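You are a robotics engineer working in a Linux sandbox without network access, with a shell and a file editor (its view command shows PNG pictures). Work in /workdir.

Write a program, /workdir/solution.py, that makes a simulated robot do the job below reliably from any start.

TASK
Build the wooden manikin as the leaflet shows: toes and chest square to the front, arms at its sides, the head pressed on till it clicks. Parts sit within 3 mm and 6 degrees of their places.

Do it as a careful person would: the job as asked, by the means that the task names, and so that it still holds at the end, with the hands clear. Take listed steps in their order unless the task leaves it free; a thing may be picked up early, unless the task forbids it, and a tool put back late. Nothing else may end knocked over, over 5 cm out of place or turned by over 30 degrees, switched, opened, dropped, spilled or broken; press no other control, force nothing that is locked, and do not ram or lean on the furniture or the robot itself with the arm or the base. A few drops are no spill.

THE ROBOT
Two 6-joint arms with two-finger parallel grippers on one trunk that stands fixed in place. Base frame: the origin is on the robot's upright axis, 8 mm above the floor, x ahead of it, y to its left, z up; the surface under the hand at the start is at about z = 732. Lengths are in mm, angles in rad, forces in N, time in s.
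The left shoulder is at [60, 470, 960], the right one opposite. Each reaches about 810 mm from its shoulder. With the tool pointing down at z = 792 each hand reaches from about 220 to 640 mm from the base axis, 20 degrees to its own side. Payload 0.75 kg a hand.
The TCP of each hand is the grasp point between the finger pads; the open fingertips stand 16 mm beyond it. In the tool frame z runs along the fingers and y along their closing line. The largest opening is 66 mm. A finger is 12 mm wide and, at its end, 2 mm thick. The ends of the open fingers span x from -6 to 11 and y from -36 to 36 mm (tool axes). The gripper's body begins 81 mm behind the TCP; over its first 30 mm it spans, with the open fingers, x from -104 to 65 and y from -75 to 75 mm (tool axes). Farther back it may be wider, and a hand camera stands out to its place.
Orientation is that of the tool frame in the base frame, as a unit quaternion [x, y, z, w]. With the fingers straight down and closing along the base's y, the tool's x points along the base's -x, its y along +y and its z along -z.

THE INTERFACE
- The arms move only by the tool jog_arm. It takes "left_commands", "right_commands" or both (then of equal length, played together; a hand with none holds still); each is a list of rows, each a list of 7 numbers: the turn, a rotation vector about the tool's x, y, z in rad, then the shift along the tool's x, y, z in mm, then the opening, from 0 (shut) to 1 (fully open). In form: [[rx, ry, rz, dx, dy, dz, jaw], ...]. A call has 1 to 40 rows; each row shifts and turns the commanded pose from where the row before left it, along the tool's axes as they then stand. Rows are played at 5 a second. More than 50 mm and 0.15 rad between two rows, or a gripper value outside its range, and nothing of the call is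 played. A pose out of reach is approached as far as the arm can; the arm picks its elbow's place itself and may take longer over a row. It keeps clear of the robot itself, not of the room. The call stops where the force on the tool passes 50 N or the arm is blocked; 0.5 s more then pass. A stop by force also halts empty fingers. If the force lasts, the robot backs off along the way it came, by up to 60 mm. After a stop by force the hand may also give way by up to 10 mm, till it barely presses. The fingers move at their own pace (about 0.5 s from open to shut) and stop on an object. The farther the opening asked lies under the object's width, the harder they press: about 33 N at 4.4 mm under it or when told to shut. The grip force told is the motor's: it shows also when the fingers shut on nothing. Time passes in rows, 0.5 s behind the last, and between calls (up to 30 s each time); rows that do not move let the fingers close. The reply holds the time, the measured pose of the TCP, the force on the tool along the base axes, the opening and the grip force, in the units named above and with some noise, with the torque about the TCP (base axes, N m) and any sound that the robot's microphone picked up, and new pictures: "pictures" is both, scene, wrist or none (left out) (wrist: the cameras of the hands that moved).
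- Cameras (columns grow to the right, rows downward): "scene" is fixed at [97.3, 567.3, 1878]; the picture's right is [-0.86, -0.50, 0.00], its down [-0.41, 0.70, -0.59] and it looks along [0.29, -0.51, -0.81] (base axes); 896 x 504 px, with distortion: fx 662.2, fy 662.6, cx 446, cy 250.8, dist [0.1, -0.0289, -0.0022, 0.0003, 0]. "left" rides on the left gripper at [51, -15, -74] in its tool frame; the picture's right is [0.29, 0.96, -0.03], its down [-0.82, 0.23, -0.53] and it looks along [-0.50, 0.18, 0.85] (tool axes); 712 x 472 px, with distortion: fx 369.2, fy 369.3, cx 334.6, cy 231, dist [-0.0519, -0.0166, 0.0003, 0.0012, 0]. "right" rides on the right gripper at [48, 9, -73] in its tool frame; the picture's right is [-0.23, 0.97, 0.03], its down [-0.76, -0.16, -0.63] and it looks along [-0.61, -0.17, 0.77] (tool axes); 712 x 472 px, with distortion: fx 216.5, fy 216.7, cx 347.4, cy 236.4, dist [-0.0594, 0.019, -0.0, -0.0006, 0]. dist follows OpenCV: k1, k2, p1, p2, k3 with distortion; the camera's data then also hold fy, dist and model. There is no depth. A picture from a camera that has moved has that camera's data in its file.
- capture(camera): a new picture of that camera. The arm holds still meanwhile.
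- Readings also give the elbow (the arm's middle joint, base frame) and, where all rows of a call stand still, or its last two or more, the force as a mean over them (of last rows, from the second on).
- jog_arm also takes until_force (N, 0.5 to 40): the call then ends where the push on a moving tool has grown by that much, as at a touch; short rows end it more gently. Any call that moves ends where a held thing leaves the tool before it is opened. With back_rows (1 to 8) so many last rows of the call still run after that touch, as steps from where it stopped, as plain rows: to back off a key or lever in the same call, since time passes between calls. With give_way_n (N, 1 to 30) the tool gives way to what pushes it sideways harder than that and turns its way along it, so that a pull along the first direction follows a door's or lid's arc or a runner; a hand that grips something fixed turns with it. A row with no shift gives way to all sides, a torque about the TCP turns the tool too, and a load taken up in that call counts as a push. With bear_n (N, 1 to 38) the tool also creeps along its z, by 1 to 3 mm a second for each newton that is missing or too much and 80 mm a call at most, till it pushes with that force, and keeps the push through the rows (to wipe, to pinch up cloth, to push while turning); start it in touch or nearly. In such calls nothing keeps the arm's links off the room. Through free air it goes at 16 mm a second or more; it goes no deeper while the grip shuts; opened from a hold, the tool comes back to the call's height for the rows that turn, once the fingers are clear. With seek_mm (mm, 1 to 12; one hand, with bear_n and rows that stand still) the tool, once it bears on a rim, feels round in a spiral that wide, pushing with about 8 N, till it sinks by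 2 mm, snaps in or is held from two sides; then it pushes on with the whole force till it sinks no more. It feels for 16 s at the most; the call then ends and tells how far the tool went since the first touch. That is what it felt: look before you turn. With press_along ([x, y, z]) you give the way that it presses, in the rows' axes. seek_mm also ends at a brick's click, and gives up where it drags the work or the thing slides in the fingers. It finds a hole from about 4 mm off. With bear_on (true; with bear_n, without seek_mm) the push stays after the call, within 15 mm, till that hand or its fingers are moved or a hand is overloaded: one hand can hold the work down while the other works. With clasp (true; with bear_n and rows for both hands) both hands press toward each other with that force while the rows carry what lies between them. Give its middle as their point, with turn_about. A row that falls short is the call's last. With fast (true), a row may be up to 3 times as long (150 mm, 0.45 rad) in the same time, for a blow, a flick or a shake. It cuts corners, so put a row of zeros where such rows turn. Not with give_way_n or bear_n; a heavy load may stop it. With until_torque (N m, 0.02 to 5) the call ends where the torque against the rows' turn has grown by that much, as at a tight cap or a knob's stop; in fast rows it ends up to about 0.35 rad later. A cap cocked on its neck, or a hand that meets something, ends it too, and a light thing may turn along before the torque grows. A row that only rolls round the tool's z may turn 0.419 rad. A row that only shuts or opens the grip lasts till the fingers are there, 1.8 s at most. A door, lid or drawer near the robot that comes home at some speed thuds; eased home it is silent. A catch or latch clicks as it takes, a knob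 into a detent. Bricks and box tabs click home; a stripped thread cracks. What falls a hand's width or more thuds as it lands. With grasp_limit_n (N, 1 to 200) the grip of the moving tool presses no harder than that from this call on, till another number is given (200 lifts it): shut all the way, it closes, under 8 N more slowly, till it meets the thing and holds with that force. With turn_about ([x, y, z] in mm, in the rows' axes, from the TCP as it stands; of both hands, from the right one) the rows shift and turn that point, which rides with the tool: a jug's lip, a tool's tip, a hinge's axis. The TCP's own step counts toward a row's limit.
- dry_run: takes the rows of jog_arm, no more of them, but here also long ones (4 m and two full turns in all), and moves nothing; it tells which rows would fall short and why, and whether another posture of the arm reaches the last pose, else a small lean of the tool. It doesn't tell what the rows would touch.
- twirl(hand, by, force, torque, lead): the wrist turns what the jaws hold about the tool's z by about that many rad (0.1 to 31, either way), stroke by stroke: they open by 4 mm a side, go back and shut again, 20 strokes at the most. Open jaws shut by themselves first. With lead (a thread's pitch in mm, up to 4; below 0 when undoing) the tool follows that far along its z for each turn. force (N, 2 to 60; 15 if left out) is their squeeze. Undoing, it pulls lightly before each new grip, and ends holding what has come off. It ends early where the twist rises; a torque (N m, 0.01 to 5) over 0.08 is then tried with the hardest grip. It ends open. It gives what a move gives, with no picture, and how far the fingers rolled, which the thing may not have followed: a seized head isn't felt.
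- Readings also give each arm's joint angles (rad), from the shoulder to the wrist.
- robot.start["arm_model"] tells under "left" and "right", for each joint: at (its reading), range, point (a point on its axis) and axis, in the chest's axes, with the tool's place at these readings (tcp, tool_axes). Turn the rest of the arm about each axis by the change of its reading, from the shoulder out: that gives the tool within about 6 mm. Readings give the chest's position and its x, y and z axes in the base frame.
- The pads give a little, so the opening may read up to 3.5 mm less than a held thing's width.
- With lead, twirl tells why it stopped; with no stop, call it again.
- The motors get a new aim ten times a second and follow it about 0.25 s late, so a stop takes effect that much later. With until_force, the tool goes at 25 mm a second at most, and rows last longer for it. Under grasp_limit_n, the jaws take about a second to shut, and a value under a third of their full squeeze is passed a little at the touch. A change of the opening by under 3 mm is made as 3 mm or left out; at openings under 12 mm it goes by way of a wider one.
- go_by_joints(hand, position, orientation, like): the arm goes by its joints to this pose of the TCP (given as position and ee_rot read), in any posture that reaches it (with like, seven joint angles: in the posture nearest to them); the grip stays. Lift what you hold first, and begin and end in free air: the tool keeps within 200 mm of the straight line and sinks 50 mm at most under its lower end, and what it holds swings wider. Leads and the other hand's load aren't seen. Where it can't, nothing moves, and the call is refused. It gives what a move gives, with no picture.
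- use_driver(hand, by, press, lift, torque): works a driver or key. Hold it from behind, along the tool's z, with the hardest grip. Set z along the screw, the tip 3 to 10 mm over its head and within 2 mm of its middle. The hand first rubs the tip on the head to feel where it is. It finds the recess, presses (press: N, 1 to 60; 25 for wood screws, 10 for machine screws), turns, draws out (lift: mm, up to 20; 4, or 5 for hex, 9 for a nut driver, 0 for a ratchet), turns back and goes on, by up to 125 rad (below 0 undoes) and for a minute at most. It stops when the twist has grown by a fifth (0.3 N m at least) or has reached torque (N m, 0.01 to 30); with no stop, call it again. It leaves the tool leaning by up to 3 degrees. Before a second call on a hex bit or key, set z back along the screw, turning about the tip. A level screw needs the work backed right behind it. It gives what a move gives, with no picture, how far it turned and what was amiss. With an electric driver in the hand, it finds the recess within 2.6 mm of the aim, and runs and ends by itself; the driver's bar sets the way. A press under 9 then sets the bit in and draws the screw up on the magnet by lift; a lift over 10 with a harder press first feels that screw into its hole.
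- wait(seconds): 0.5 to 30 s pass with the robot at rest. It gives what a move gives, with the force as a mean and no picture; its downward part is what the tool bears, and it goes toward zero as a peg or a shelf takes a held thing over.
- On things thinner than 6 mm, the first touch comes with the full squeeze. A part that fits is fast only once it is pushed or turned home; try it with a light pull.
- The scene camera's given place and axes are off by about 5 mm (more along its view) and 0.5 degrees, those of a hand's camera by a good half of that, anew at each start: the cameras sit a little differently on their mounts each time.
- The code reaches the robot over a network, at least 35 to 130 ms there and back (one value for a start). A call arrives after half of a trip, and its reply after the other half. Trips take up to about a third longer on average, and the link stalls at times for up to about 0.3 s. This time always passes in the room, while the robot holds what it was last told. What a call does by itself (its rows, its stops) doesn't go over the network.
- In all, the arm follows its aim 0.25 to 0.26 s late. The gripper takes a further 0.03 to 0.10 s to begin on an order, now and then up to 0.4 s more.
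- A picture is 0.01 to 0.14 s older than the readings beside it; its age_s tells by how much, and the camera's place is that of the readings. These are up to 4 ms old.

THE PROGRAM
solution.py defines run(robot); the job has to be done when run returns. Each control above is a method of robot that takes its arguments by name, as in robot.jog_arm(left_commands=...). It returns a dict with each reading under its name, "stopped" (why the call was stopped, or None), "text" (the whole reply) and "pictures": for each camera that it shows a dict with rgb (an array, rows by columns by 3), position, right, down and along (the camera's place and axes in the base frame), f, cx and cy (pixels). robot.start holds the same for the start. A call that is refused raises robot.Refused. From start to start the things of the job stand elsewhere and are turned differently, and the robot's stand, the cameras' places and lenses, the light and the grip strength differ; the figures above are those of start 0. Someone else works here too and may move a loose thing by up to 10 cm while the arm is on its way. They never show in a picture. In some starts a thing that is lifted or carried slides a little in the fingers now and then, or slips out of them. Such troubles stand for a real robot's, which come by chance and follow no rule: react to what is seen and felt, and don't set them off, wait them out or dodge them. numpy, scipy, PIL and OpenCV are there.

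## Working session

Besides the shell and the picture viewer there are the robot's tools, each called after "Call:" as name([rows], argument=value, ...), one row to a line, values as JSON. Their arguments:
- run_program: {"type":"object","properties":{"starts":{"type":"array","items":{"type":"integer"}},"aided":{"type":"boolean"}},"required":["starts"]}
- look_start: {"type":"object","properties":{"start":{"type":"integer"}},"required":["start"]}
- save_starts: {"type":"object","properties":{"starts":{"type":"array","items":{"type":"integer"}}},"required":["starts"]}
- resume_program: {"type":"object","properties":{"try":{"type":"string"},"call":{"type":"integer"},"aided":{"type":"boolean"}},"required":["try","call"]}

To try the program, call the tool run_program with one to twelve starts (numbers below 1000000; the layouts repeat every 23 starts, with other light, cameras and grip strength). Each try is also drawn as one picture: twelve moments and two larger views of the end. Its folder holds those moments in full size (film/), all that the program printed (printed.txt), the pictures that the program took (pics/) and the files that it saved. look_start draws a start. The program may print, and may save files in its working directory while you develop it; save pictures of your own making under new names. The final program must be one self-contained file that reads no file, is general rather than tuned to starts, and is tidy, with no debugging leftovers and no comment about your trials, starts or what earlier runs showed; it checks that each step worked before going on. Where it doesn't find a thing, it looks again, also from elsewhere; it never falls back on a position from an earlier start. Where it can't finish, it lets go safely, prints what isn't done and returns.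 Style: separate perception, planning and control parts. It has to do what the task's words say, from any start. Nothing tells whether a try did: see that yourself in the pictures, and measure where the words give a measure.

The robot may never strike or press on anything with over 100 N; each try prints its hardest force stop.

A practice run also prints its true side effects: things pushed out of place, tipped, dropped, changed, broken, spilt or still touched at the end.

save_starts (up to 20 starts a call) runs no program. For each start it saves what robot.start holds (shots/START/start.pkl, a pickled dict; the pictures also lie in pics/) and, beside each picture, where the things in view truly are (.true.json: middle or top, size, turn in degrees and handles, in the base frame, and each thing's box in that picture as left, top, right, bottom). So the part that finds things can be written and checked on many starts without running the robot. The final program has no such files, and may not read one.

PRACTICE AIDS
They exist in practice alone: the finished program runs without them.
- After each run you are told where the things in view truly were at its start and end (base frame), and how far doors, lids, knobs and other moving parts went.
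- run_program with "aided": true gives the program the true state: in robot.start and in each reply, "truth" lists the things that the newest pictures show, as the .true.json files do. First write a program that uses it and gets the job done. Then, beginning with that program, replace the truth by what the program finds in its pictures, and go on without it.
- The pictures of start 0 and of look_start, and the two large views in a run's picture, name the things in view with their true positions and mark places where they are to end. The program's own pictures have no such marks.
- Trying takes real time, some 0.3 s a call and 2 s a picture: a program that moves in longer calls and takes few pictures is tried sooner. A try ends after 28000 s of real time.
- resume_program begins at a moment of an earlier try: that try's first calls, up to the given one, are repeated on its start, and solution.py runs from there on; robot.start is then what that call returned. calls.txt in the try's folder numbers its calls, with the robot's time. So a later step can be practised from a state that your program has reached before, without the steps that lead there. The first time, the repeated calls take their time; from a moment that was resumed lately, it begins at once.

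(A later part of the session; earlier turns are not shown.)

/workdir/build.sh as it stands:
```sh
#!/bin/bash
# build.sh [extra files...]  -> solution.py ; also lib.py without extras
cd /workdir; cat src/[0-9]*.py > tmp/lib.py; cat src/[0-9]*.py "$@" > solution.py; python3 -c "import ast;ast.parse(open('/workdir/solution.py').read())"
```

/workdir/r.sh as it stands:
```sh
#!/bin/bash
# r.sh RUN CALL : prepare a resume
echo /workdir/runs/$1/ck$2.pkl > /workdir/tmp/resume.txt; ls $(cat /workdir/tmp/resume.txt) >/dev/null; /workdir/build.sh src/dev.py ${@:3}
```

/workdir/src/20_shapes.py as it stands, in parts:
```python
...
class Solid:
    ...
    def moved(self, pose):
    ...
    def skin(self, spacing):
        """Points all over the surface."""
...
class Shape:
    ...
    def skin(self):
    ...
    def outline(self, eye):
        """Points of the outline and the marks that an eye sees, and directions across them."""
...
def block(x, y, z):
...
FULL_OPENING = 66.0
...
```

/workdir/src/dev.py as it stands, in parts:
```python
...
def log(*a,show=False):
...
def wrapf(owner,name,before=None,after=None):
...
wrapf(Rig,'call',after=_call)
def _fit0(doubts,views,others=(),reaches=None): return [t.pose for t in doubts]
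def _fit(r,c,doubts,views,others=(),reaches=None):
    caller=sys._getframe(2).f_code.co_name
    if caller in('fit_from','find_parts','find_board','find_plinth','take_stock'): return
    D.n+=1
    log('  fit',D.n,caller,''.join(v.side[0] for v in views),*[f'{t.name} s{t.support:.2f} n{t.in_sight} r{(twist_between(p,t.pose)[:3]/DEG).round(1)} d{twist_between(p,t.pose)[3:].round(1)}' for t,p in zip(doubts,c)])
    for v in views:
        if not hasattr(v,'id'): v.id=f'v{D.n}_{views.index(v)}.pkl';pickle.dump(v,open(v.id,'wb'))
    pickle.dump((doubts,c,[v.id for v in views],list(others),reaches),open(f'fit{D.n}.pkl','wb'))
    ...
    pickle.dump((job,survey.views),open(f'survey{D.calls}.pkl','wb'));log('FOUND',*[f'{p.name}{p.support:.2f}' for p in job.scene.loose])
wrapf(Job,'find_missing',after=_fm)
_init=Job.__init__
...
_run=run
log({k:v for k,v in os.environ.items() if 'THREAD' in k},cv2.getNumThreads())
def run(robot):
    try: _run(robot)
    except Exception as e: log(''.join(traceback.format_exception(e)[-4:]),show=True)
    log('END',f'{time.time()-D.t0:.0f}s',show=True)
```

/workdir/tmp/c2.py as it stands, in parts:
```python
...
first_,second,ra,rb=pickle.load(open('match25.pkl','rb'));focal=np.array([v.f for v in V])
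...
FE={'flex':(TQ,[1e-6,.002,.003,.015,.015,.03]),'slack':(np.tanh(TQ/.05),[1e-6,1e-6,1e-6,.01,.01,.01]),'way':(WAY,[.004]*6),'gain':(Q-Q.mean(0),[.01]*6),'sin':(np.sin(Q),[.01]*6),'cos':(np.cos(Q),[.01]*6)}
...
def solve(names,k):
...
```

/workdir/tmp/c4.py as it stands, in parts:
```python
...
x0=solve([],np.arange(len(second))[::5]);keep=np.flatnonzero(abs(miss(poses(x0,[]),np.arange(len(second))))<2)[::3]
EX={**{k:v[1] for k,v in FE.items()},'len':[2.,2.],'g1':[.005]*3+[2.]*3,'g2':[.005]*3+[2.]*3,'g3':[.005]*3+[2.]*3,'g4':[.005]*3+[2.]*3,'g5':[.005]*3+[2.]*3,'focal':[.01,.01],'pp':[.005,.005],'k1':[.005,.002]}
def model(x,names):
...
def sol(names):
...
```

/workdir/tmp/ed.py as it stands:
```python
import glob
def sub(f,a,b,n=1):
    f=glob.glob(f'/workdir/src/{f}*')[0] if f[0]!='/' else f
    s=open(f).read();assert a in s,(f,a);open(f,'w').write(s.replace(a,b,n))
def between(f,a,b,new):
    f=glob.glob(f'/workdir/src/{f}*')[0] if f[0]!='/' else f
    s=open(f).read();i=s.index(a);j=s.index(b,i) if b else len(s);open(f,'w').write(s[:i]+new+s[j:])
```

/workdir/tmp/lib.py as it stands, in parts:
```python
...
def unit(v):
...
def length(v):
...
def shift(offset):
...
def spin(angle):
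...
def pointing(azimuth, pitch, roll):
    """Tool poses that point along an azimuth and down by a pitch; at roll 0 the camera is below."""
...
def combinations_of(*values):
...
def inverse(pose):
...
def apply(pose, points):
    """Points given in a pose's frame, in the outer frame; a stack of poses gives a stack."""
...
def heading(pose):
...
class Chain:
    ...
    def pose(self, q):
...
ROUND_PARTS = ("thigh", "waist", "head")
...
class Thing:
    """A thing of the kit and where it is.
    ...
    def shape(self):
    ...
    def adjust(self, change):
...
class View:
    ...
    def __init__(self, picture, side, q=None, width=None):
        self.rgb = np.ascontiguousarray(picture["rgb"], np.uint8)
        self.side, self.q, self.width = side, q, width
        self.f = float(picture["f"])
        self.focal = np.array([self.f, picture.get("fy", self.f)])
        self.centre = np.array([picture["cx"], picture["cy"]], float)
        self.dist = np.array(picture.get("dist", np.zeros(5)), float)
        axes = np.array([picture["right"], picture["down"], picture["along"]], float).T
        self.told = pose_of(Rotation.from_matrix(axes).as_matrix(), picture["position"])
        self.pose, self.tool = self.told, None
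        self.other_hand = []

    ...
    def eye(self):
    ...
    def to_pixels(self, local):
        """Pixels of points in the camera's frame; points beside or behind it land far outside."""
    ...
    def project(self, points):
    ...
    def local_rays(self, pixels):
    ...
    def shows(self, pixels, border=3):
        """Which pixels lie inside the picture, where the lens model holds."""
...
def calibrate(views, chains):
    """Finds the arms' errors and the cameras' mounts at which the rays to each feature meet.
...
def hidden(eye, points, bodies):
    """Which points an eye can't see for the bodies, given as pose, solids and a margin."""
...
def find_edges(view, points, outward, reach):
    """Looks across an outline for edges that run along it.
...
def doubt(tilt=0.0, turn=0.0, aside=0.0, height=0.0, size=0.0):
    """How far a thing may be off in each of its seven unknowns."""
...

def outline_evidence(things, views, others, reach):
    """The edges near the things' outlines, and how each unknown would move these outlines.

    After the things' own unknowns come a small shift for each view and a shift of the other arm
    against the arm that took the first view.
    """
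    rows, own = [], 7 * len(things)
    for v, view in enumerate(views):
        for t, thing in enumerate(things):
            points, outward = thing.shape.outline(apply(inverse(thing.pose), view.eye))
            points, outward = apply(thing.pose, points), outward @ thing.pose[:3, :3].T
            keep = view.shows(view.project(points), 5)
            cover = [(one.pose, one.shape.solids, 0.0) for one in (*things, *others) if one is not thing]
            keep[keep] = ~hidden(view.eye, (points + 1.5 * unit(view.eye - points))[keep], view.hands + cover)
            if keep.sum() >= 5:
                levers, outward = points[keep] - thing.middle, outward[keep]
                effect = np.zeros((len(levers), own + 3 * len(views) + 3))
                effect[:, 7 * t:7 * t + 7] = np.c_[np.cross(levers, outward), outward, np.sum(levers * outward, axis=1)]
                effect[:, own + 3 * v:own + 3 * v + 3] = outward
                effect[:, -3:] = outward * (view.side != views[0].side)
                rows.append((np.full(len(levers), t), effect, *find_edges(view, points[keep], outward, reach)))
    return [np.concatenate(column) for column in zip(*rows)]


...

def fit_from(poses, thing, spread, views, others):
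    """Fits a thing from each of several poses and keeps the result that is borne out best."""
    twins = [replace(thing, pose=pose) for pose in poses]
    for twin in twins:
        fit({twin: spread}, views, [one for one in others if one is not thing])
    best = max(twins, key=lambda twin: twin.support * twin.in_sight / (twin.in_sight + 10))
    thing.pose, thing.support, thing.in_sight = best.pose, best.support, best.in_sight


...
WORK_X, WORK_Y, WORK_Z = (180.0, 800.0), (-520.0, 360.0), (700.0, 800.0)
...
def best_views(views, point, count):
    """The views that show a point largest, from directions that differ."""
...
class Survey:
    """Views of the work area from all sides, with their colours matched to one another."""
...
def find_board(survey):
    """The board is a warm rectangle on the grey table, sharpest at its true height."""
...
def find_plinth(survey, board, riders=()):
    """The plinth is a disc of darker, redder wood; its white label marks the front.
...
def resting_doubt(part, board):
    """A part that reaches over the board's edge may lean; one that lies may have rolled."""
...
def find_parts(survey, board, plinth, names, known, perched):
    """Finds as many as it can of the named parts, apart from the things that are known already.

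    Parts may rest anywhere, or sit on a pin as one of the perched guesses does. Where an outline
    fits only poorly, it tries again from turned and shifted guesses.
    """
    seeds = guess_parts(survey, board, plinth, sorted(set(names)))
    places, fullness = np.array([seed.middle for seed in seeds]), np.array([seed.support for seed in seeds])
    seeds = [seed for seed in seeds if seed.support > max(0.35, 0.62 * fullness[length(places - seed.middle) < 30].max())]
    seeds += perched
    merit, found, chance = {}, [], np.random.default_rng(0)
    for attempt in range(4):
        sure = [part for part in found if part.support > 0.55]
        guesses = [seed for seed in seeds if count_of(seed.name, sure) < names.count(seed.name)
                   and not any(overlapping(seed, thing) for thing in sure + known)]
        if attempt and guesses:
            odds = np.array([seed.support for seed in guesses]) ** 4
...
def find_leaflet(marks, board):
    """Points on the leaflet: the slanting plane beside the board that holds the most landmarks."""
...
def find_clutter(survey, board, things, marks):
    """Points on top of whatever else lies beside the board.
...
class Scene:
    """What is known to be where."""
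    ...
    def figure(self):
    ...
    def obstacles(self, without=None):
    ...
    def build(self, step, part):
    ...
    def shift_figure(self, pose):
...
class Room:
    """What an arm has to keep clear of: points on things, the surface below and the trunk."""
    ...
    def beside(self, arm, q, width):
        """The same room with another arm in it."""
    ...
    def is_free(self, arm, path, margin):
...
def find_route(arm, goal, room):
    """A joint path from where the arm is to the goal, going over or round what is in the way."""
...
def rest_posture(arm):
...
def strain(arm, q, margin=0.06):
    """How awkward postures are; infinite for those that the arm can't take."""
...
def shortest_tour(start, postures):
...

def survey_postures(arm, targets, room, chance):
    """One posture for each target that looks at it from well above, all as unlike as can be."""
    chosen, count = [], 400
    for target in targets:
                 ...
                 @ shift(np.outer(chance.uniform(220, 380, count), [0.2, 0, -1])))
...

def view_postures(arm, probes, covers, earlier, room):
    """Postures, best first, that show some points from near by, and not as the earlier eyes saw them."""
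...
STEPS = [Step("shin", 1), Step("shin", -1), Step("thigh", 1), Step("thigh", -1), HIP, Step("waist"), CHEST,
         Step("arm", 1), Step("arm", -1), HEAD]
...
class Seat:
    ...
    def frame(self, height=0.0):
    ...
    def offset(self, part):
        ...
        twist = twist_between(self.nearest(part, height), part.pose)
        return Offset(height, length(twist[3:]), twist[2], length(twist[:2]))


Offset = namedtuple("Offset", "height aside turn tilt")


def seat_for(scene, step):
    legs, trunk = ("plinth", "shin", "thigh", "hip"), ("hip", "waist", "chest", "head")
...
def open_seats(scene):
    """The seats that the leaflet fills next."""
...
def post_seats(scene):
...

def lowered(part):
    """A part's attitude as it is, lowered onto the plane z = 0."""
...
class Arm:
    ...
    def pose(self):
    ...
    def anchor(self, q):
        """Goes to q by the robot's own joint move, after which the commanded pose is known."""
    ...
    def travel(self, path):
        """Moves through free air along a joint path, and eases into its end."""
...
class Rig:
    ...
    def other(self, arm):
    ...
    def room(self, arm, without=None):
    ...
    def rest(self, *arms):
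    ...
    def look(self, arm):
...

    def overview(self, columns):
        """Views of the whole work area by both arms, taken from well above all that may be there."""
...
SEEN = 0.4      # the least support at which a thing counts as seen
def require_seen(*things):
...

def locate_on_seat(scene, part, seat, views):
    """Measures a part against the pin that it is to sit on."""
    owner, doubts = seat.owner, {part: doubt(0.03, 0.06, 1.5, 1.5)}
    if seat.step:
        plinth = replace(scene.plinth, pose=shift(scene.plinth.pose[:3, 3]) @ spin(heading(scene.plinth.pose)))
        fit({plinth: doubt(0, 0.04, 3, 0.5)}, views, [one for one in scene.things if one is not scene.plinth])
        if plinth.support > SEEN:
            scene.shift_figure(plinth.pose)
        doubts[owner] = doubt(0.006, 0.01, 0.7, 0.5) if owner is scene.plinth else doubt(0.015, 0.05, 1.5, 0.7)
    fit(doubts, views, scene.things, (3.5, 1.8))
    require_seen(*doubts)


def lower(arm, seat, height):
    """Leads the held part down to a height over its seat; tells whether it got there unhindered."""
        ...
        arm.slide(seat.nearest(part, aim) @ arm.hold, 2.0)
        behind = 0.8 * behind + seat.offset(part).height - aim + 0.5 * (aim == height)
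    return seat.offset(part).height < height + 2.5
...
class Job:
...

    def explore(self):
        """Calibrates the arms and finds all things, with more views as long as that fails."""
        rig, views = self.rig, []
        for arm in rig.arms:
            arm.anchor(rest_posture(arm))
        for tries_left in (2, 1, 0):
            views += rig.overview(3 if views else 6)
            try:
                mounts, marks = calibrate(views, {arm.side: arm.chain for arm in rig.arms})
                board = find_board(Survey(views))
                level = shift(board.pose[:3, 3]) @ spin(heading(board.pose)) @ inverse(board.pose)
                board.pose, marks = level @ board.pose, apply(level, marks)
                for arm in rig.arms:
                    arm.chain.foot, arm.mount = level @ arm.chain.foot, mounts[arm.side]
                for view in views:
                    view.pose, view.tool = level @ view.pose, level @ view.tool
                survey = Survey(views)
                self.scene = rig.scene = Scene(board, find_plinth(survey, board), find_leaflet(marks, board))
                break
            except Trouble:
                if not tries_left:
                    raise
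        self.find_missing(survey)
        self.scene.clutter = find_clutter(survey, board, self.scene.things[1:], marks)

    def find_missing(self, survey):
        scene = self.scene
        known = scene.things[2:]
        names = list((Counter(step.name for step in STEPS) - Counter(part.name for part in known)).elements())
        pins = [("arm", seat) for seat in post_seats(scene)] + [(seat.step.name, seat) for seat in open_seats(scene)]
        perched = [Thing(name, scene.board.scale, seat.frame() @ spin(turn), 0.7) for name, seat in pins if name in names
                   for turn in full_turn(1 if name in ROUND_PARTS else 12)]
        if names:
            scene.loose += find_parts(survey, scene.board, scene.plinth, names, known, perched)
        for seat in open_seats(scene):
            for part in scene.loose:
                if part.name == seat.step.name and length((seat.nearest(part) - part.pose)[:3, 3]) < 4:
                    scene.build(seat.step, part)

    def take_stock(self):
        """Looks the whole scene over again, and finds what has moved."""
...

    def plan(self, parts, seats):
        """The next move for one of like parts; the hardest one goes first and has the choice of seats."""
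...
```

```bash
cd /workdir/tmp && cat > c5.py <<'E'
import c2
from c2 import *
for i,v in enumerate(V):
    px=[v.to_pixels(R[idx==i]) for R,idx in((ra,first_),(rb,second))]
    v.centre=v.centre-.5
    for p,(R,idx) in zip(px,((ra,first_),(rb,second))):
        if len(p): R[idx==i]=v.local_rays(p)
from c4 import *
for n in [[],['pp'],['focal'],['flex'],['slack'],['way'],['gain'],['sin','cos'],['len'],['k1'],['g1','g2'],['g3','g4','g5']]: sol(n)
E
time timeout 550 python3 c5.py
```

```text
[] 0.222 0.3159 [[], []]
['pp'] 0.219 0.3125 [[0.29, 0.02], [0.28, -0.04]]
['focal'] 0.223 0.3152 [[-0.03, -0.06], [-0.01, -0.08]]
['flex'] 0.216 0.31 [[0.0, -0.01, 0.03, -0.11, -0.08, 0.15], [0.0, 0.03, -0.14, -0.02, -0.02, -0.03]]
['slack'] 0.22 0.3135 [[0.0, -0.0, -0.0, -0.0, 0.0, 0.05], [0.0, 0.0, -0.0, 0.02, -0.01, 0.01]]
['way'] 0.216 0.3088 [[0.0, 0.04, 0.03, -0.02, 0.01, -0.09], [-0.02, -0.04, -0.03, -0.05, -0.05, 0.0]]
['gain'] 0.217 0.3093 [[0.23, 0.21, 0.17, 0.01, 0.1, -0.0], [-0.14, 0.04, 0.08, 0.07, 0.08, -0.0]]
['sin', 'cos'] 0.203 0.2976 [[0.46, 0.37, -0.04, 0.01, 0.19, 0.02, 0.01, 0.03, -0.29, -0.07, -0.14, -0.07], [-0.05, 0.23, -0.14, 0.05, -0.03, -0.05, 0.04, 0.49, -0.15, 0.08, -0.15, 0.0]]
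['len'] 0.219 0.3129 [[0.56, 0.42], [-0.27, -0.08]]
['k1'] 0.223 0.3158 [[-0.0, -0.12], [0.01, 0.05]]
['g1', 'g2'] 0.211 0.3076 [[0.04, -0.14, -0.12, 0.35, 0.0, 0.14, -0.15, -0.09, 0.08, -0.06, 0.0, 0.14], [0.17, 0.0, 0.3, -0.37, 0.24, -0.13, -0.07, -0.09, 0.05, 0.12, 0.24, -0.28]]
['g3', 'g4', 'g5'] 0.21 0.3032 [[0.15, -0.09, 0.01, -0.04, -0.29, -0.04, 0.04, -0.29, 0.01, -0.24, 0.15, -0.04, 0.12, -0.29, -0.1, 0.22, 0.15, 0.52], [0.2, -0.08, -0.12, 0.06, 0.48, -0.07, 0.05, -0.05, -0.12, -0.27, -0.0, -0.07, -0.27, -0.05, -0.05, 0.06, -0.0, 0.16]]
real	0m16.174s
user	0m15.930s
sys	0m0.164s
```

```bash
cd /workdir/tmp && cat > c6.py <<'E'
import c2
from c2 import *
for i,v in enumerate(V):
    px=[v.to_pixels(R[idx==i]) for R,idx in((ra,first_),(rb,second))]
    v.centre=v.centre-float(sys.argv[1])
    for p,(R,idx) in zip(px,((ra,first_),(rb,second))):
        if len(p): R[idx==i]=v.local_rays(p)
for k in(2,3,4):
    FE[f's{k}']=(np.sin(k*Q),[.002]*6);FE[f'c{k}']=(np.cos(k*Q),[.002]*6)
FE['sin']=(np.sin(Q),[.004]*6);FE['cos']=(np.cos(Q),[.004]*6)
from c4 import *
def cv(names):
    out=[]
    for fold in range(3):
        test=np.arange(fold,80,3);t=np.isin(first_[keep],test)|np.isin(second[keep],test)
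        sp=np.tile(base+sum([EX[n] for n in names],[]),2);x=(0*sp).reshape(2,-1);x[:,:18]=x0.reshape(2,-1);x=x.ravel();tol=.4
        for _ in range(4):
            m=model(x,names);J=np.stack([model(x+1e-3*r,names)-m for r in np.diag(sp)],1)*1e3;w=.25/(tol*(1+(m/tol)**2))**2*~t
            x-=sp*np.linalg.solve((J.T*w)@J+np.eye(len(sp)),(J.T*w)@m+x/sp)
        m=model(x,names);c=m*m/(m*m+tol*tol);out.append((c[~t].mean(),c[t].mean()))
    print(names,np.mean(out,0).round(4).tolist(),flush=True)
for n in eval(sys.argv[2]): cv(n)
E
(timeout 550 python3 c6.py 0 "[[],['pp']]"; timeout 550 python3 c6.py 1 "[[]]" ; timeout 550 python3 c6.py .5 "[['s2','c2'],['s3','c3'],['s4','c4'],['sin','cos','s2','c2'],['g1','g2','g3','g4','g5']]") > o1.txt & timeout 550 python3 c6.py .5 "[[],['pp'],['flex'],['way'],['gain'],['sin','cos'],['len'],['flex','way'],['flex','way','sin','cos','len']]"; wait; cat o1.txt
```

```text
[] [0.3087, 0.3361]
['pp'] [0.3051, 0.3338]
['flex'] [0.3014, 0.3398]
['way'] [0.2988, 0.3382]
['gain'] [0.2991, 0.3376]
['sin', 'cos'] [0.2891, 0.3285]
['len'] [0.306, 0.3333]
['flex', 'way'] [0.2926, 0.3452]
['flex', 'way', 'sin', 'cos', 'len'] [0.2739, 0.3308]
[] [0.321, 0.3448]
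['pp'] [0.3093, 0.3334]
[] [0.3042, 0.3304]
['s2', 'c2'] [0.2901, 0.3317]
['s3', 'c3'] [0.2883, 0.3385]
['s4', 'c4'] [0.2908, 0.3447]
['sin', 'cos', 's2', 'c2'] [0.2802, 0.324]
['g1', 'g2', 'g3', 'g4', 'g5'] [0.2874, 0.3299]
```

```bash
cd /workdir/tmp && cat > e.py <<'E'
from ed import *
sub('30','np.array([picture["cx"], picture["cy"]], float)','np.array([picture["cx"], picture["cy"]]) - 0.5')
between('32','def outline_evidence','def fit_from','''def outline_evidence(things, views, others, reach, shifts):
    """The edges near the things' outlines, and how each unknown would move these outlines.

    After the things' own unknowns come the shifts: a small one for each view, and one of the
    other arm against the arm that took the first view.
    """
    rows, own = [], 7 * len(things)
    for v, view in enumerate(views):
        foreign = view.side != views[0].side
        for t, thing in enumerate(things):
            points, outward = thing.shape.outline(apply(inverse(thing.pose), view.eye))
            points, outward = apply(thing.pose, points), outward @ thing.pose[:3, :3].T
            shifted = points + shifts[v] + shifts[-1] * foreign
            keep = view.shows(view.project(shifted), 5)
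            cover = [(one.pose, one.shape.solids, 0.0) for one in (*things, *others) if one is not thing]
            keep[keep] = ~hidden(view.eye, (points + 1.5 * unit(view.eye - points))[keep], view.hands + cover)
            if keep.sum() >= 5:
                levers, outward = points[keep] - thing.middle, outward[keep]
                effect = np.zeros((len(levers), own + shifts.size))
                effect[:, 7 * t:7 * t + 7] = np.c_[np.cross(levers, outward), outward, np.sum(levers * outward, axis=1)]
                effect[:, own + 3 * v:own + 3 * v + 3], effect[:, -3:] = outward, outward * foreign
                rows.append((np.full(len(levers), t), effect, *find_edges(view, shifted[keep], outward, reach)))
    return [np.concatenate(column) for column in zip(*rows)]


def fit(doubts, views, others=(), reaches=(5.0, 2.0), play=0.35):
    """Moves things, given with their doubts, till their outlines lie on edges in the views.

    Notes each one's support. The other things only count as covering them. Each view but the
    first may be off its place by about the play.
    """
    things, own = list(doubts), 7 * len(doubts)
    spread = np.r_[np.ravel(list(doubts.values())), np.repeat([0.3] + [play] * (len(views) - 1) + [0.8], 3)]
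    total, chance = np.zeros(len(spread)), np.random.default_rng(0)
    for reach in reaches:
        for thing in things:
            thing.support, thing.in_sight = 0.0, 0
        evidence = outline_evidence(things, views, [one for one in others if one not in doubts], reach, total[own:].reshape(-1, 3))
        if not evidence:
            return
        owner, effect, offsets, strength, pixel = evidence
        effect, sharp = effect * spread, np.hypot(0.5 * pixel, 0.3)
        guesses = chance.normal(size=(1 if reach < 3 else 16, len(spread)))
        guesses[0] = 0
        for blur in np.linspace(0.3 * reach, 0, 8).tolist() + [0, 0]:
            width = np.hypot(sharp, blur)
            match = strength * np.exp(-0.5 * ((offsets - (guesses @ effect.T)[..., None]) / width[:, None]) ** 2)
            share = 0.3 * match / ((0.1 + match.sum(axis=2)) * width ** 2)[..., None]
            guesses = np.array([np.linalg.solve((effect.T * one.sum(axis=1)) @ effect + np.eye(len(spread)),
                                                (one * offsets).sum(axis=1) @ effect - total) for one in share])
        best = np.argmax(0.3 * np.log(0.1 + match.sum(axis=2)).sum(axis=1) - 0.5 * length(guesses + total) ** 2)
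        total += guesses[best]
        for t, thing in enumerate(things):
            thing.adjust((guesses[best] * spread)[7 * t:7 * t + 7])
            thing.in_sight = np.sum(owner == t)
            thing.support = match[best, owner == t].max(axis=1).sum() / max(thing.in_sight, 20)


''')
between('40','def survey_postures','def view_postures','''def survey_postures(arm, targets, pitches, distances, room, chance):
    """One posture for each target that looks at it within the given ranges, all as unlike as can be."""
    chosen, count = [], 400
    for target in targets:
        azimuth = np.arctan2(*(target - arm.chain.shoulder)[1::-1]) + chance.uniform(-1.5, 1.5, count)
        poses = (shift(target) @ pointing(azimuth, chance.uniform(*pitches, count), chance.uniform(-3, 3, count))
                 @ shift(np.outer(chance.uniform(*distances, count), [0.2, 0, -1])))
        q = arm.chain.solve(poses[(poses[:, 0, 3] > 180) & (np.abs(poses[:, 1, 3]) < 480)])
        q = q[strain(arm, q) < 3]
        if chosen:
            q = q[np.argsort(-length((q[:, None] - chosen) * [3, 2, 2, 1, 2, 0.5]).min(axis=1))]
        chosen += itertools.islice((one for one in q if room.is_free(arm, one, 29)), 1)
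    return shortest_tour(arm.q, chosen)


''')
between('50','    def overview',None,'''    def tour(self, targets, pitches, distances, room):
        """Views of the targets by one arm after the other."""
        views = []
        for arm in self.arms:
            own = room.beside(self.other(arm), self.other(arm).q, FULL_OPENING)
            for q in survey_postures(arm, targets, pitches, distances, own, self.chance):
                with contextlib.suppress(NoWay):
                    arm.travel(find_route(arm, q, own))
                    views.append(self.look(arm))
            arm.travel(find_route(arm, rest_posture(arm), own))
        return views

    def overview(self, columns):
        """Views of the whole work area, taken from well above all that may be there."""
        targets = np.array(combinations_of([370, 490, 610], np.linspace(-330, 170, columns), [np.mean(WORK_Z)])).T
        points = block((680, 700), WORK_Y, (900, 1030)).skin(20)
        if self.scene:
            points = np.concatenate([points, self.scene.obstacles()])
        return self.tour(targets, (0.6, 1.6), (220, 380), Room(points, lambda places: WORK_Z[1] + 125))

    def side_views(self, count):
        """Views from postures like those in which the arms will work on the figure."""
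        targets = self.scene.plinth.middle + self.chance.uniform([-60, -120, 50], [60, 120, 260], (count, 3))
        return self.tour(targets, (0.0, 0.8), (60, 200), Room(self.scene.obstacles(), self.scene.floor))


''')
between('60','    def explore','    def plan(','''    def explore(self):
        """Calibrates the arms and finds all things, with more views as long as that fails.

        Once it is known where things stand, views from low down make the calibration finer.
        """
        rig, views = self.rig, []
        for arm in rig.arms:
            arm.anchor(rest_posture(arm))
        for tries_left in (2, 1, 0):
            views += rig.overview(3 if views else 5)
            try:
                self.make_sense(views, [])
                break
            except Trouble:
                if not tries_left:
                    raise
        self.make_sense(views, rig.side_views(14))

    def make_sense(self, views, side_views):
        """Sets up the arms' calibration and the scene, in a frame in which the board is level."""
        rig = self.rig
        mounts, marks = calibrate(views + side_views, {arm.side: arm.chain for arm in rig.arms})
        board = find_board(Survey(views))
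        level = shift(board.pose[:3, 3]) @ spin(heading(board.pose)) @ inverse(board.pose)
        board.pose, marks = level @ board.pose, apply(level, marks)
        for arm in rig.arms:
            arm.chain.foot, arm.mount = level @ arm.chain.foot, mounts[arm.side]
        for view in views:
            view.pose, view.tool = level @ view.pose, level @ view.tool
        survey = Survey(views)
        scene = Scene(board, find_plinth(survey, board), find_leaflet(marks, board))
        scene.loose = self.scene.loose if self.scene else []
        self.scene = rig.scene = scene
        self.find_loose(survey)
        scene.clutter = find_clutter(survey, board, scene.things[1:], marks)

    def find_loose(self, survey):
        """Checks where the loose parts were thought to be, and searches for those that are not there."""
        scene = self.scene
        for part in scene.loose:
            fit({part: resting_doubt(part, scene.board)}, best_views(survey.views, part.middle, 10), scene.things)
        scene.loose = [part for part in scene.loose if part.support > 0.55]
        known = scene.things[2:]
        names = list((Counter(step.name for step in STEPS) - Counter(part.name for part in known)).elements())
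        pins = [("arm", seat) for seat in post_seats(scene)] + [(seat.step.name, seat) for seat in open_seats(scene)]
        perched = [Thing(name, scene.board.scale, seat.frame() @ spin(turn), 0.7) for name, seat in pins if name in names
                   for turn in full_turn(1 if name in ROUND_PARTS else 12)]
        if names:
            scene.loose += find_parts(survey, scene.board, scene.plinth, names, known, perched)
        for seat in open_seats(scene):
            for part in scene.loose:
                if part.name == seat.step.name and seat.holds(part):
                    scene.build(seat.step, part)

    def take_stock(self):
        """Looks the whole scene over again, and finds what has moved."""
        scene = self.scene
        self.rig.rest(*self.rig.arms)
        survey = Survey(self.rig.overview(3))
        riders = [replace(part, pose=inverse(scene.plinth.pose) @ part.pose) for part in scene.built.values()]
        scene.shift_figure(find_plinth(survey, scene.board, riders).pose)
        self.find_loose(survey)
        self.stale = False

''')
sub('42','''        return Offset(height, length(twist[3:]), twist[2], length(twist[:2]))
''','''        return Offset(height, length(twist[3:]), twist[2], length(twist[:2]))

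    def holds(self, part):
        """Whether the seat's pin is in the part's bore."""
        offset = self.offset(part)
        return -4 < offset.height < self.rise - 3 and offset.aside < 2.5 and abs(part.pose[2, 2]) > 0.95
''')
sub('52','behind = 0.8 * behind + seat.offset(part).height - aim + 0.5 * (aim == height)','behind = 0.8 * behind + max(seat.offset(part).height - aim - 0.2 * (now - aim), 0) + 0.5 * (aim == height)')
between('52','def locate_on_seat','def lower','''def locate_on_seat(scene, part, seat, views):
    """Measures a part against the pin that it is to sit on."""
    owner, doubts = seat.owner, {part: doubt(0.03, 0.06, 1.5, 1.5)}
    if seat.step:
        plinth = replace(scene.plinth, pose=shift(scene.plinth.pose[:3, 3]) @ spin(heading(scene.plinth.pose)))
        fit({plinth: doubt(0, 0.012, 2, 0.5)}, views, [one for one in scene.things if one is not scene.plinth], play=0.7)
        if plinth.support > SEEN:
            scene.shift_figure(plinth.pose)
        doubts[owner] = doubt(0.006, 0.003, 1, 0.5) if owner is scene.plinth else doubt(0.015, 0.05, 1.5, 0.7)
    fit(doubts, views, scene.things, (4.0, 1.8), 0.7)
    require_seen(*doubts)


''')
sub('34','''    places, fullness = np.array([seed.middle for seed in seeds]), np.array([seed.support for seed in seeds])
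''','''    places, fullness = np.reshape([seed.middle for seed in seeds], (-1, 3)), np.array([seed.support for seed in seeds])
''')
sub('dev',"wrapf(Job,'find_missing'","wrapf(Job,'find_loose'")
sub('dev',"'take_stock')","'find_loose')")
sub('dev',"log({k:v for k,v in os.environ.items() if 'THREAD' in k},cv2.getNumThreads())\n","")
E
python3 e.py && cd .. && ./build.sh src/dev.py
```

```text
(no output)
```

Call:
run_program(starts=[0,4])

```text
start 0: the program ran to its end; ended at 819 s after 252 calls; force stops 0; side effects: mk shin0 is still touched; picture: runs/026_start0/film.png
truly, at the start (base frame, mm): manikin plinth middle [421.0, -61.0, 818.0], turned -104.0 degrees; manikin shin middle [391.0, 151.0, 761.0], turned -43.0 degrees; manikin thigh middle [598.0, 37.0, 772.0], turned 158.0 degrees; manikin shin middle [454.0, -206.0, 771.0], turned 115.0 degrees; manikin thigh middle [604.0, -185.0, 772.0], turned 153.0 degrees; hip block middle [536.0, 5.0, 798.0], turned 74.0 degrees; waist ball middle [519.0, 92.0, 750.0], turned -75.0 degrees; chest block middle [532.0, 179.0, 767.0], turned -41.0 degrees; manikin arm middle [636.0, 127.0, 811.0], turned -99.0 degrees; manikin arm middle [552.0, -270.0, 811.0], turned -99.0 degrees; manikin head middle [558.0, -166.0, 765.0], turned 160.0 degrees; manikin board middle [511.0, -72.0, 802.0], turned -99.0 degrees
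truly, at the end (base frame, mm): manikin plinth middle [421.0, -61.0, 818.0], turned -104.0 degrees; manikin shin middle [411.0, -48.0, 932.0], turned -103.0 degrees; manikin thigh middle [598.0, 37.0, 772.0], turned 158.0 degrees; manikin shin middle [454.0, -206.0, 771.0], turned 115.0 degrees; manikin thigh middle [604.0, -185.0, 772.0], turned 153.0 degrees; hip block middle [536.0, 5.0, 798.0], turned 74.0 degrees; waist ball middle [519.0, 92.0, 750.0], turned -75.0 degrees; chest block middle [532.0, 179.0, 767.0], turned -41.0 degrees; manikin arm middle [636.0, 127.0, 811.0], turned -99.0 degrees; manikin arm middle [552.0, -269.0, 811.0], turned -99.0 degrees; manikin head middle [558.0, -166.0, 765.0], turned 160.0 degrees; manikin board middle [511.0, -72.0, 802.0], turned -99.0 degrees; manikin leaflet middle [802.0, -135.0, 865.0], turned -96.0 degrees
 252   File "solution.py", line 1923, in measure_held
    locate_on_seat(rig.scene, part, seat, views)
    ~~~~~~~~~~~~~~^^^^^^^^^^^^^^^^^^^^^^^^^^^^^^
  File "solution.py", line 1891, in locate_on_seat
    fit({plinth: doubt(0, 0.012, 2, 0.5)}, views, [one for one in scene.things if one is not scene.plinth], play=0.7)
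    ~~~^^^^^^^^^^^^^^^^^^^^^^^^^^^^^^^^^^^^^^^^^^^^^^^^^^^^^^^^^^^^^^^^^^^^^^^^^^^^^^^^^^^^^^^^^^^^^^^^^^^^^^^^^^^^^^
  File "solution.py", line 2159, in g
    c=before(*a,**k) if before else None
      ~~~~~~^^^^^^^^
TypeError: _fit0() got an unexpected keyword argument 'play'

 252 END 644s

start 4: the program ran to its end; ended at 814 s after 244 calls; force stops 0; side effects: mk plinth is still touched; picture: runs/026_start4/film.png
truly, at the start (base frame, mm): manikin plinth middle [322.0, -105.0, 820.0], turned -32.0 degrees; manikin shin middle [416.0, 73.0, 774.0], turned -133.0 degrees; manikin thigh middle [337.0, 152.0, 775.0], turned -2.0 degrees; manikin shin middle [607.0, -329.0, 763.0], turned -2.0 degrees; manikin thigh middle [467.0, -323.0, 775.0], turned 95.0 degrees; hip block middle [563.0, 50.0, 800.0], turned -101.0 degrees; waist ball middle [355.0, -299.0, 753.0], turned -165.0 degrees; chest block middle [559.0, -160.0, 770.0], turned 97.0 degrees; manikin arm middle [527.0, 136.0, 814.0], turned -87.0 degrees; manikin arm middle [527.0, -268.0, 814.0], turned -87.0 degrees; manikin head middle [497.0, -203.0, 768.0], turned -111.0 degrees; manikin board middle [446.0, -83.0, 804.0], turned -87.0 degrees; teal t-shirt middle [608.0, -505.0, 771.0], its own corners (two of the hem, then the upper outer ends) [[548.0, -507.0, 740.0], [601.0, -502.0, 740.0], [642.0, -605.0, 740.0], [558.0, -427.0, 740.0]], the middle of its top edge [693.0, -514.0, 742.0], 19% lying open; shirt basket middle [605.0, -516.0, 765.0], turned -90.0 degrees
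truly, at the end (base frame, mm): manikin plinth middle [355.0, -104.0, 836.0], turned -32.0 degrees; manikin shin middle [416.0, 73.0, 774.0], turned -133.0 degrees; manikin thigh middle [337.0, 152.0, 775.0], turned -2.0 degrees; manikin shin middle [607.0, -329.0, 763.0], turned -2.0 degrees; manikin thigh middle [467.0, -323.0, 775.0], turned 95.0 degrees; hip block middle [563.0, 50.0, 800.0], turned -101.0 degrees; waist ball middle [355.0, -299.0, 753.0], turned -165.0 degrees; chest block middle [559.0, -160.0, 770.0], turned 97.0 degrees; manikin arm middle [527.0, 137.0, 814.0], turned -87.0 degrees; manikin arm middle [527.0, -268.0, 814.0], turned -87.0 degrees; manikin head middle [497.0, -203.0, 768.0], turned -111.0 degrees; manikin board middle [446.0, -83.0, 804.0], turned -87.0 degrees; manikin leaflet middle [777.0, -68.0, 867.0], turned -89.0 degrees; folded teal t-shirt middle [592.0, 380.0, 785.0]; folded teal t-shirt middle [593.0, 374.0, 765.0]
 244   File "solution.py", line 1923, in measure_held
    locate_on_seat(rig.scene, part, seat, views)
    ~~~~~~~~~~~~~~^^^^^^^^^^^^^^^^^^^^^^^^^^^^^^
  File "solution.py", line 1895, in locate_on_seat
    fit(doubts, views, scene.things, (4.0, 1.8), 0.7)
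    ~~~^^^^^^^^^^^^^^^^^^^^^^^^^^^^^^^^^^^^^^^^^^^^^^
  File "solution.py", line 2159, in g
    c=before(*a,**k) if before else None
      ~~~~~~^^^^^^^^
TypeError: _fit0() takes from 2 to 4 positional arguments but 5 were given

 244 END 668s
```

```bash
cd /workdir && sed -i 's/others=(),reaches=None)/others=(),reaches=None,play=0)/' src/dev.py && grep -v '^  *[~F]' runs/026_start0/log.txt | head -20;  grep -v '^  *[~F]' runs/026_start4/log.txt | head -16; head -12 runs/026_start0/calls.txt | cut -c1-150; uptime; ps aux --sort=-%cpu | head -5 | cut -c1-200
```

```text
 106 FOUND waist0.71 hip0.68 shin0.68 chest0.66 thigh0.61 thigh0.62 arm0.61 head0.59 arm0.59 shin0.58
 214 FOUND waist0.73 hip0.67 shin0.70 chest0.62 thigh0.60 arm0.62 head0.60 arm0.59 shin0.58 thigh0.60
 214 CHECKPOINT 689.40 533s cpu 59s
 217 GRASP shin left cost 2.0 w16.8 at [407. 156. 769.] dir [ 0.51  0.02 -0.86] -> Step(name='shin', side=-1)
 226   fit 1 grasp ll shin s0.63 n257 r[ 0.1 -0.1 -0.3] d[ 0.1  1.7 -0.6]
 230   fit 2 grasp lll shin s0.61 n387 r[-0.6  0.4 -0.5] d[-0.7 -1.5  0.7]
 234  closed 15.70 err [ 0.03 -0.59 -0.7 ]
 252   fit 3 locate_held lrr shin s0.74 n246 r[1.5 1.2 0.2] d[ 0.1 -0.6 -0.2]
 252   File "solution.py", line 1923, in measure_held
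    locate_on_seat(rig.scene, part, seat, views)
    fit({plinth: doubt(0, 0.012, 2, 0.5)}, views, [one for one in scene.things if one is not scene.plinth], play=0.7)
    c=before(*a,**k) if before else None
TypeError: _fit0() got an unexpected keyword argument 'play'

 252 END 644s
 106 FOUND thigh0.70 hip0.64 thigh0.61 shin0.60 arm0.57 shin0.60 arm0.54 head0.52 chest0.50 waist0.45
 210 FOUND thigh0.67 hip0.67 thigh0.67 shin0.63 arm0.57 shin0.60 head0.57 chest0.50 arm0.53 waist0.46
 210 CHECKPOINT 683.10 559s cpu 83s
 211 GRASP plinth right cost 0.0 w27.6 at [ 335. -104.  756.] dir [-0.09 -0.15 -0.98] -> [ 13.14 -86.7   10.  ]
 220   fit 1 grasp rr plinth s0.74 n753 r[ 0.4  0.2 -0. ] d[-0.4 -0.1 -0.3]
 224   fit 2 grasp rrr plinth s0.74 n1056 r[-0.2 -0.  -0.1] d[ 0.  -0.3  0. ]
 227  closed 28.30 err [-0.81 -0.59 -1.71]
 244   fit 3 locate_held rll plinth s0.68 n1124 r[ 0.2 -0.5  0.5] d[-0.2  0.2 -0.1]
 244   File "solution.py", line 1923, in measure_held
    locate_on_seat(rig.scene, part, seat, views)
    fit(doubts, views, scene.things, (4.0, 1.8), 0.7)
    c=before(*a,**k) if before else None
TypeError: _fit0() takes from 2 to 4 positional arguments but 5 were given

 244 END 668s
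1 1.6 s go_by_joints
2 3.2 s go_by_joints
3 11.2 s jog_arm
4 12.2 s wait
5 12.3 s capture
6 20.9 s jog_arm
7 22.8 s jog_arm
8 23.8 s wait
9 23.9 s capture
10 31.1 s jog_arm
11 32.1 s wait
12 32.1 s capture
 03:44:43 up  4:18,  0 users,  load average: 0.06, 0.20, 0.21
USER       PID %CPU %MEM    VSZ   RSS TTY      STAT START   TIME COMMAND
root         1  0.2  0.3  66168 13996 ?        S<Ll Jan04   0:43 /process_api --firecracker-init --addr 0.0.0.0:2024 --max-ws-buffer-size 32768 --block-local-connections --log-vsock-port 5002 --contro
root      1744  0.1  0.0      0     0 ?        I    Jan04   0:22 [kdamond.0]
root      4444  0.0  0.0      0     0 ?        I    02:33   0:00 [kworker/1:2-cgroup_pidlist_destroy]
```

```bash
cd /workdir && sed -i "s/log(''.join(traceback.format_exception(e)\[-4:\]),show=True)/log('EXC',repr(e),*[f'{f.name}:{f.lineno}' for f in traceback.extract_tb(e.__traceback__) if f.name!='g'][2:],show=True)/" src/dev.py && ./r.sh 026_start0 214
```

```text
(no output)
```

Call:
resume_program(try="026_start0", call=214)

```text
start 0: the program ran to its end; ended at 2547 s after 683 calls; force stops 0; side effects: mk arm0 is still touched; picture: runs/027_start0/film.png
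truly, at the start (base frame, mm): manikin plinth middle [421.0, -61.0, 818.0], turned -104.0 degrees; manikin shin middle [391.0, 151.0, 761.0], turned -43.0 degrees; manikin thigh middle [598.0, 37.0, 772.0], turned 158.0 degrees; manikin shin middle [454.0, -206.0, 771.0], turned 115.0 degrees; manikin thigh middle [604.0, -185.0, 772.0], turned 153.0 degrees; hip block middle [536.0, 5.0, 798.0], turned 74.0 degrees; waist ball middle [519.0, 92.0, 750.0], turned -75.0 degrees; chest block middle [532.0, 179.0, 767.0], turned -41.0 degrees; manikin arm middle [636.0, 127.0, 811.0], turned -99.0 degrees; manikin arm middle [552.0, -270.0, 811.0], turned -99.0 degrees; manikin head middle [558.0, -166.0, 765.0], turned 160.0 degrees; manikin board middle [511.0, -72.0, 802.0], turned -99.0 degrees
truly, at the end (base frame, mm): manikin plinth middle [418.0, -62.0, 818.0], turned -105.0 degrees; manikin shin middle [410.0, -47.0, 790.0], turned -105.0 degrees; manikin thigh middle [421.0, -50.0, 848.0], turned 106.0 degrees; manikin shin middle [404.0, -71.0, 790.0], turned -106.0 degrees; manikin thigh middle [415.0, -74.0, 848.0], turned -30.0 degrees; hip block middle [419.0, -62.0, 933.0], turned 76.0 degrees; waist ball middle [418.0, -62.0, 918.0], turned 175.0 degrees; chest block middle [418.0, -62.0, 951.0], turned -105.0 degrees; manikin arm middle [630.0, 127.0, 811.0], turned -152.0 degrees; manikin arm middle [552.0, -269.0, 811.0], turned -92.0 degrees; manikin head middle [557.0, -166.0, 765.0], turned 160.0 degrees; folded teal t-shirt middle [727.0, 339.0, 782.0]; folded teal t-shirt middle [728.0, 333.0, 762.0]; folded teal t-shirt middle [732.0, 341.0, 742.0]; manikin board middle [510.0, -72.0, 802.0], turned -99.0 degrees; manikin leaflet middle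 [802.0, -135.0, 865.0], turned -96.0 degrees
 897 EXC Trouble('the fingers closed to 12 mm on the arm, which is 25 mm wide') advance:2129 fetch:2059 grasp:1862
 897 END 3030s
```

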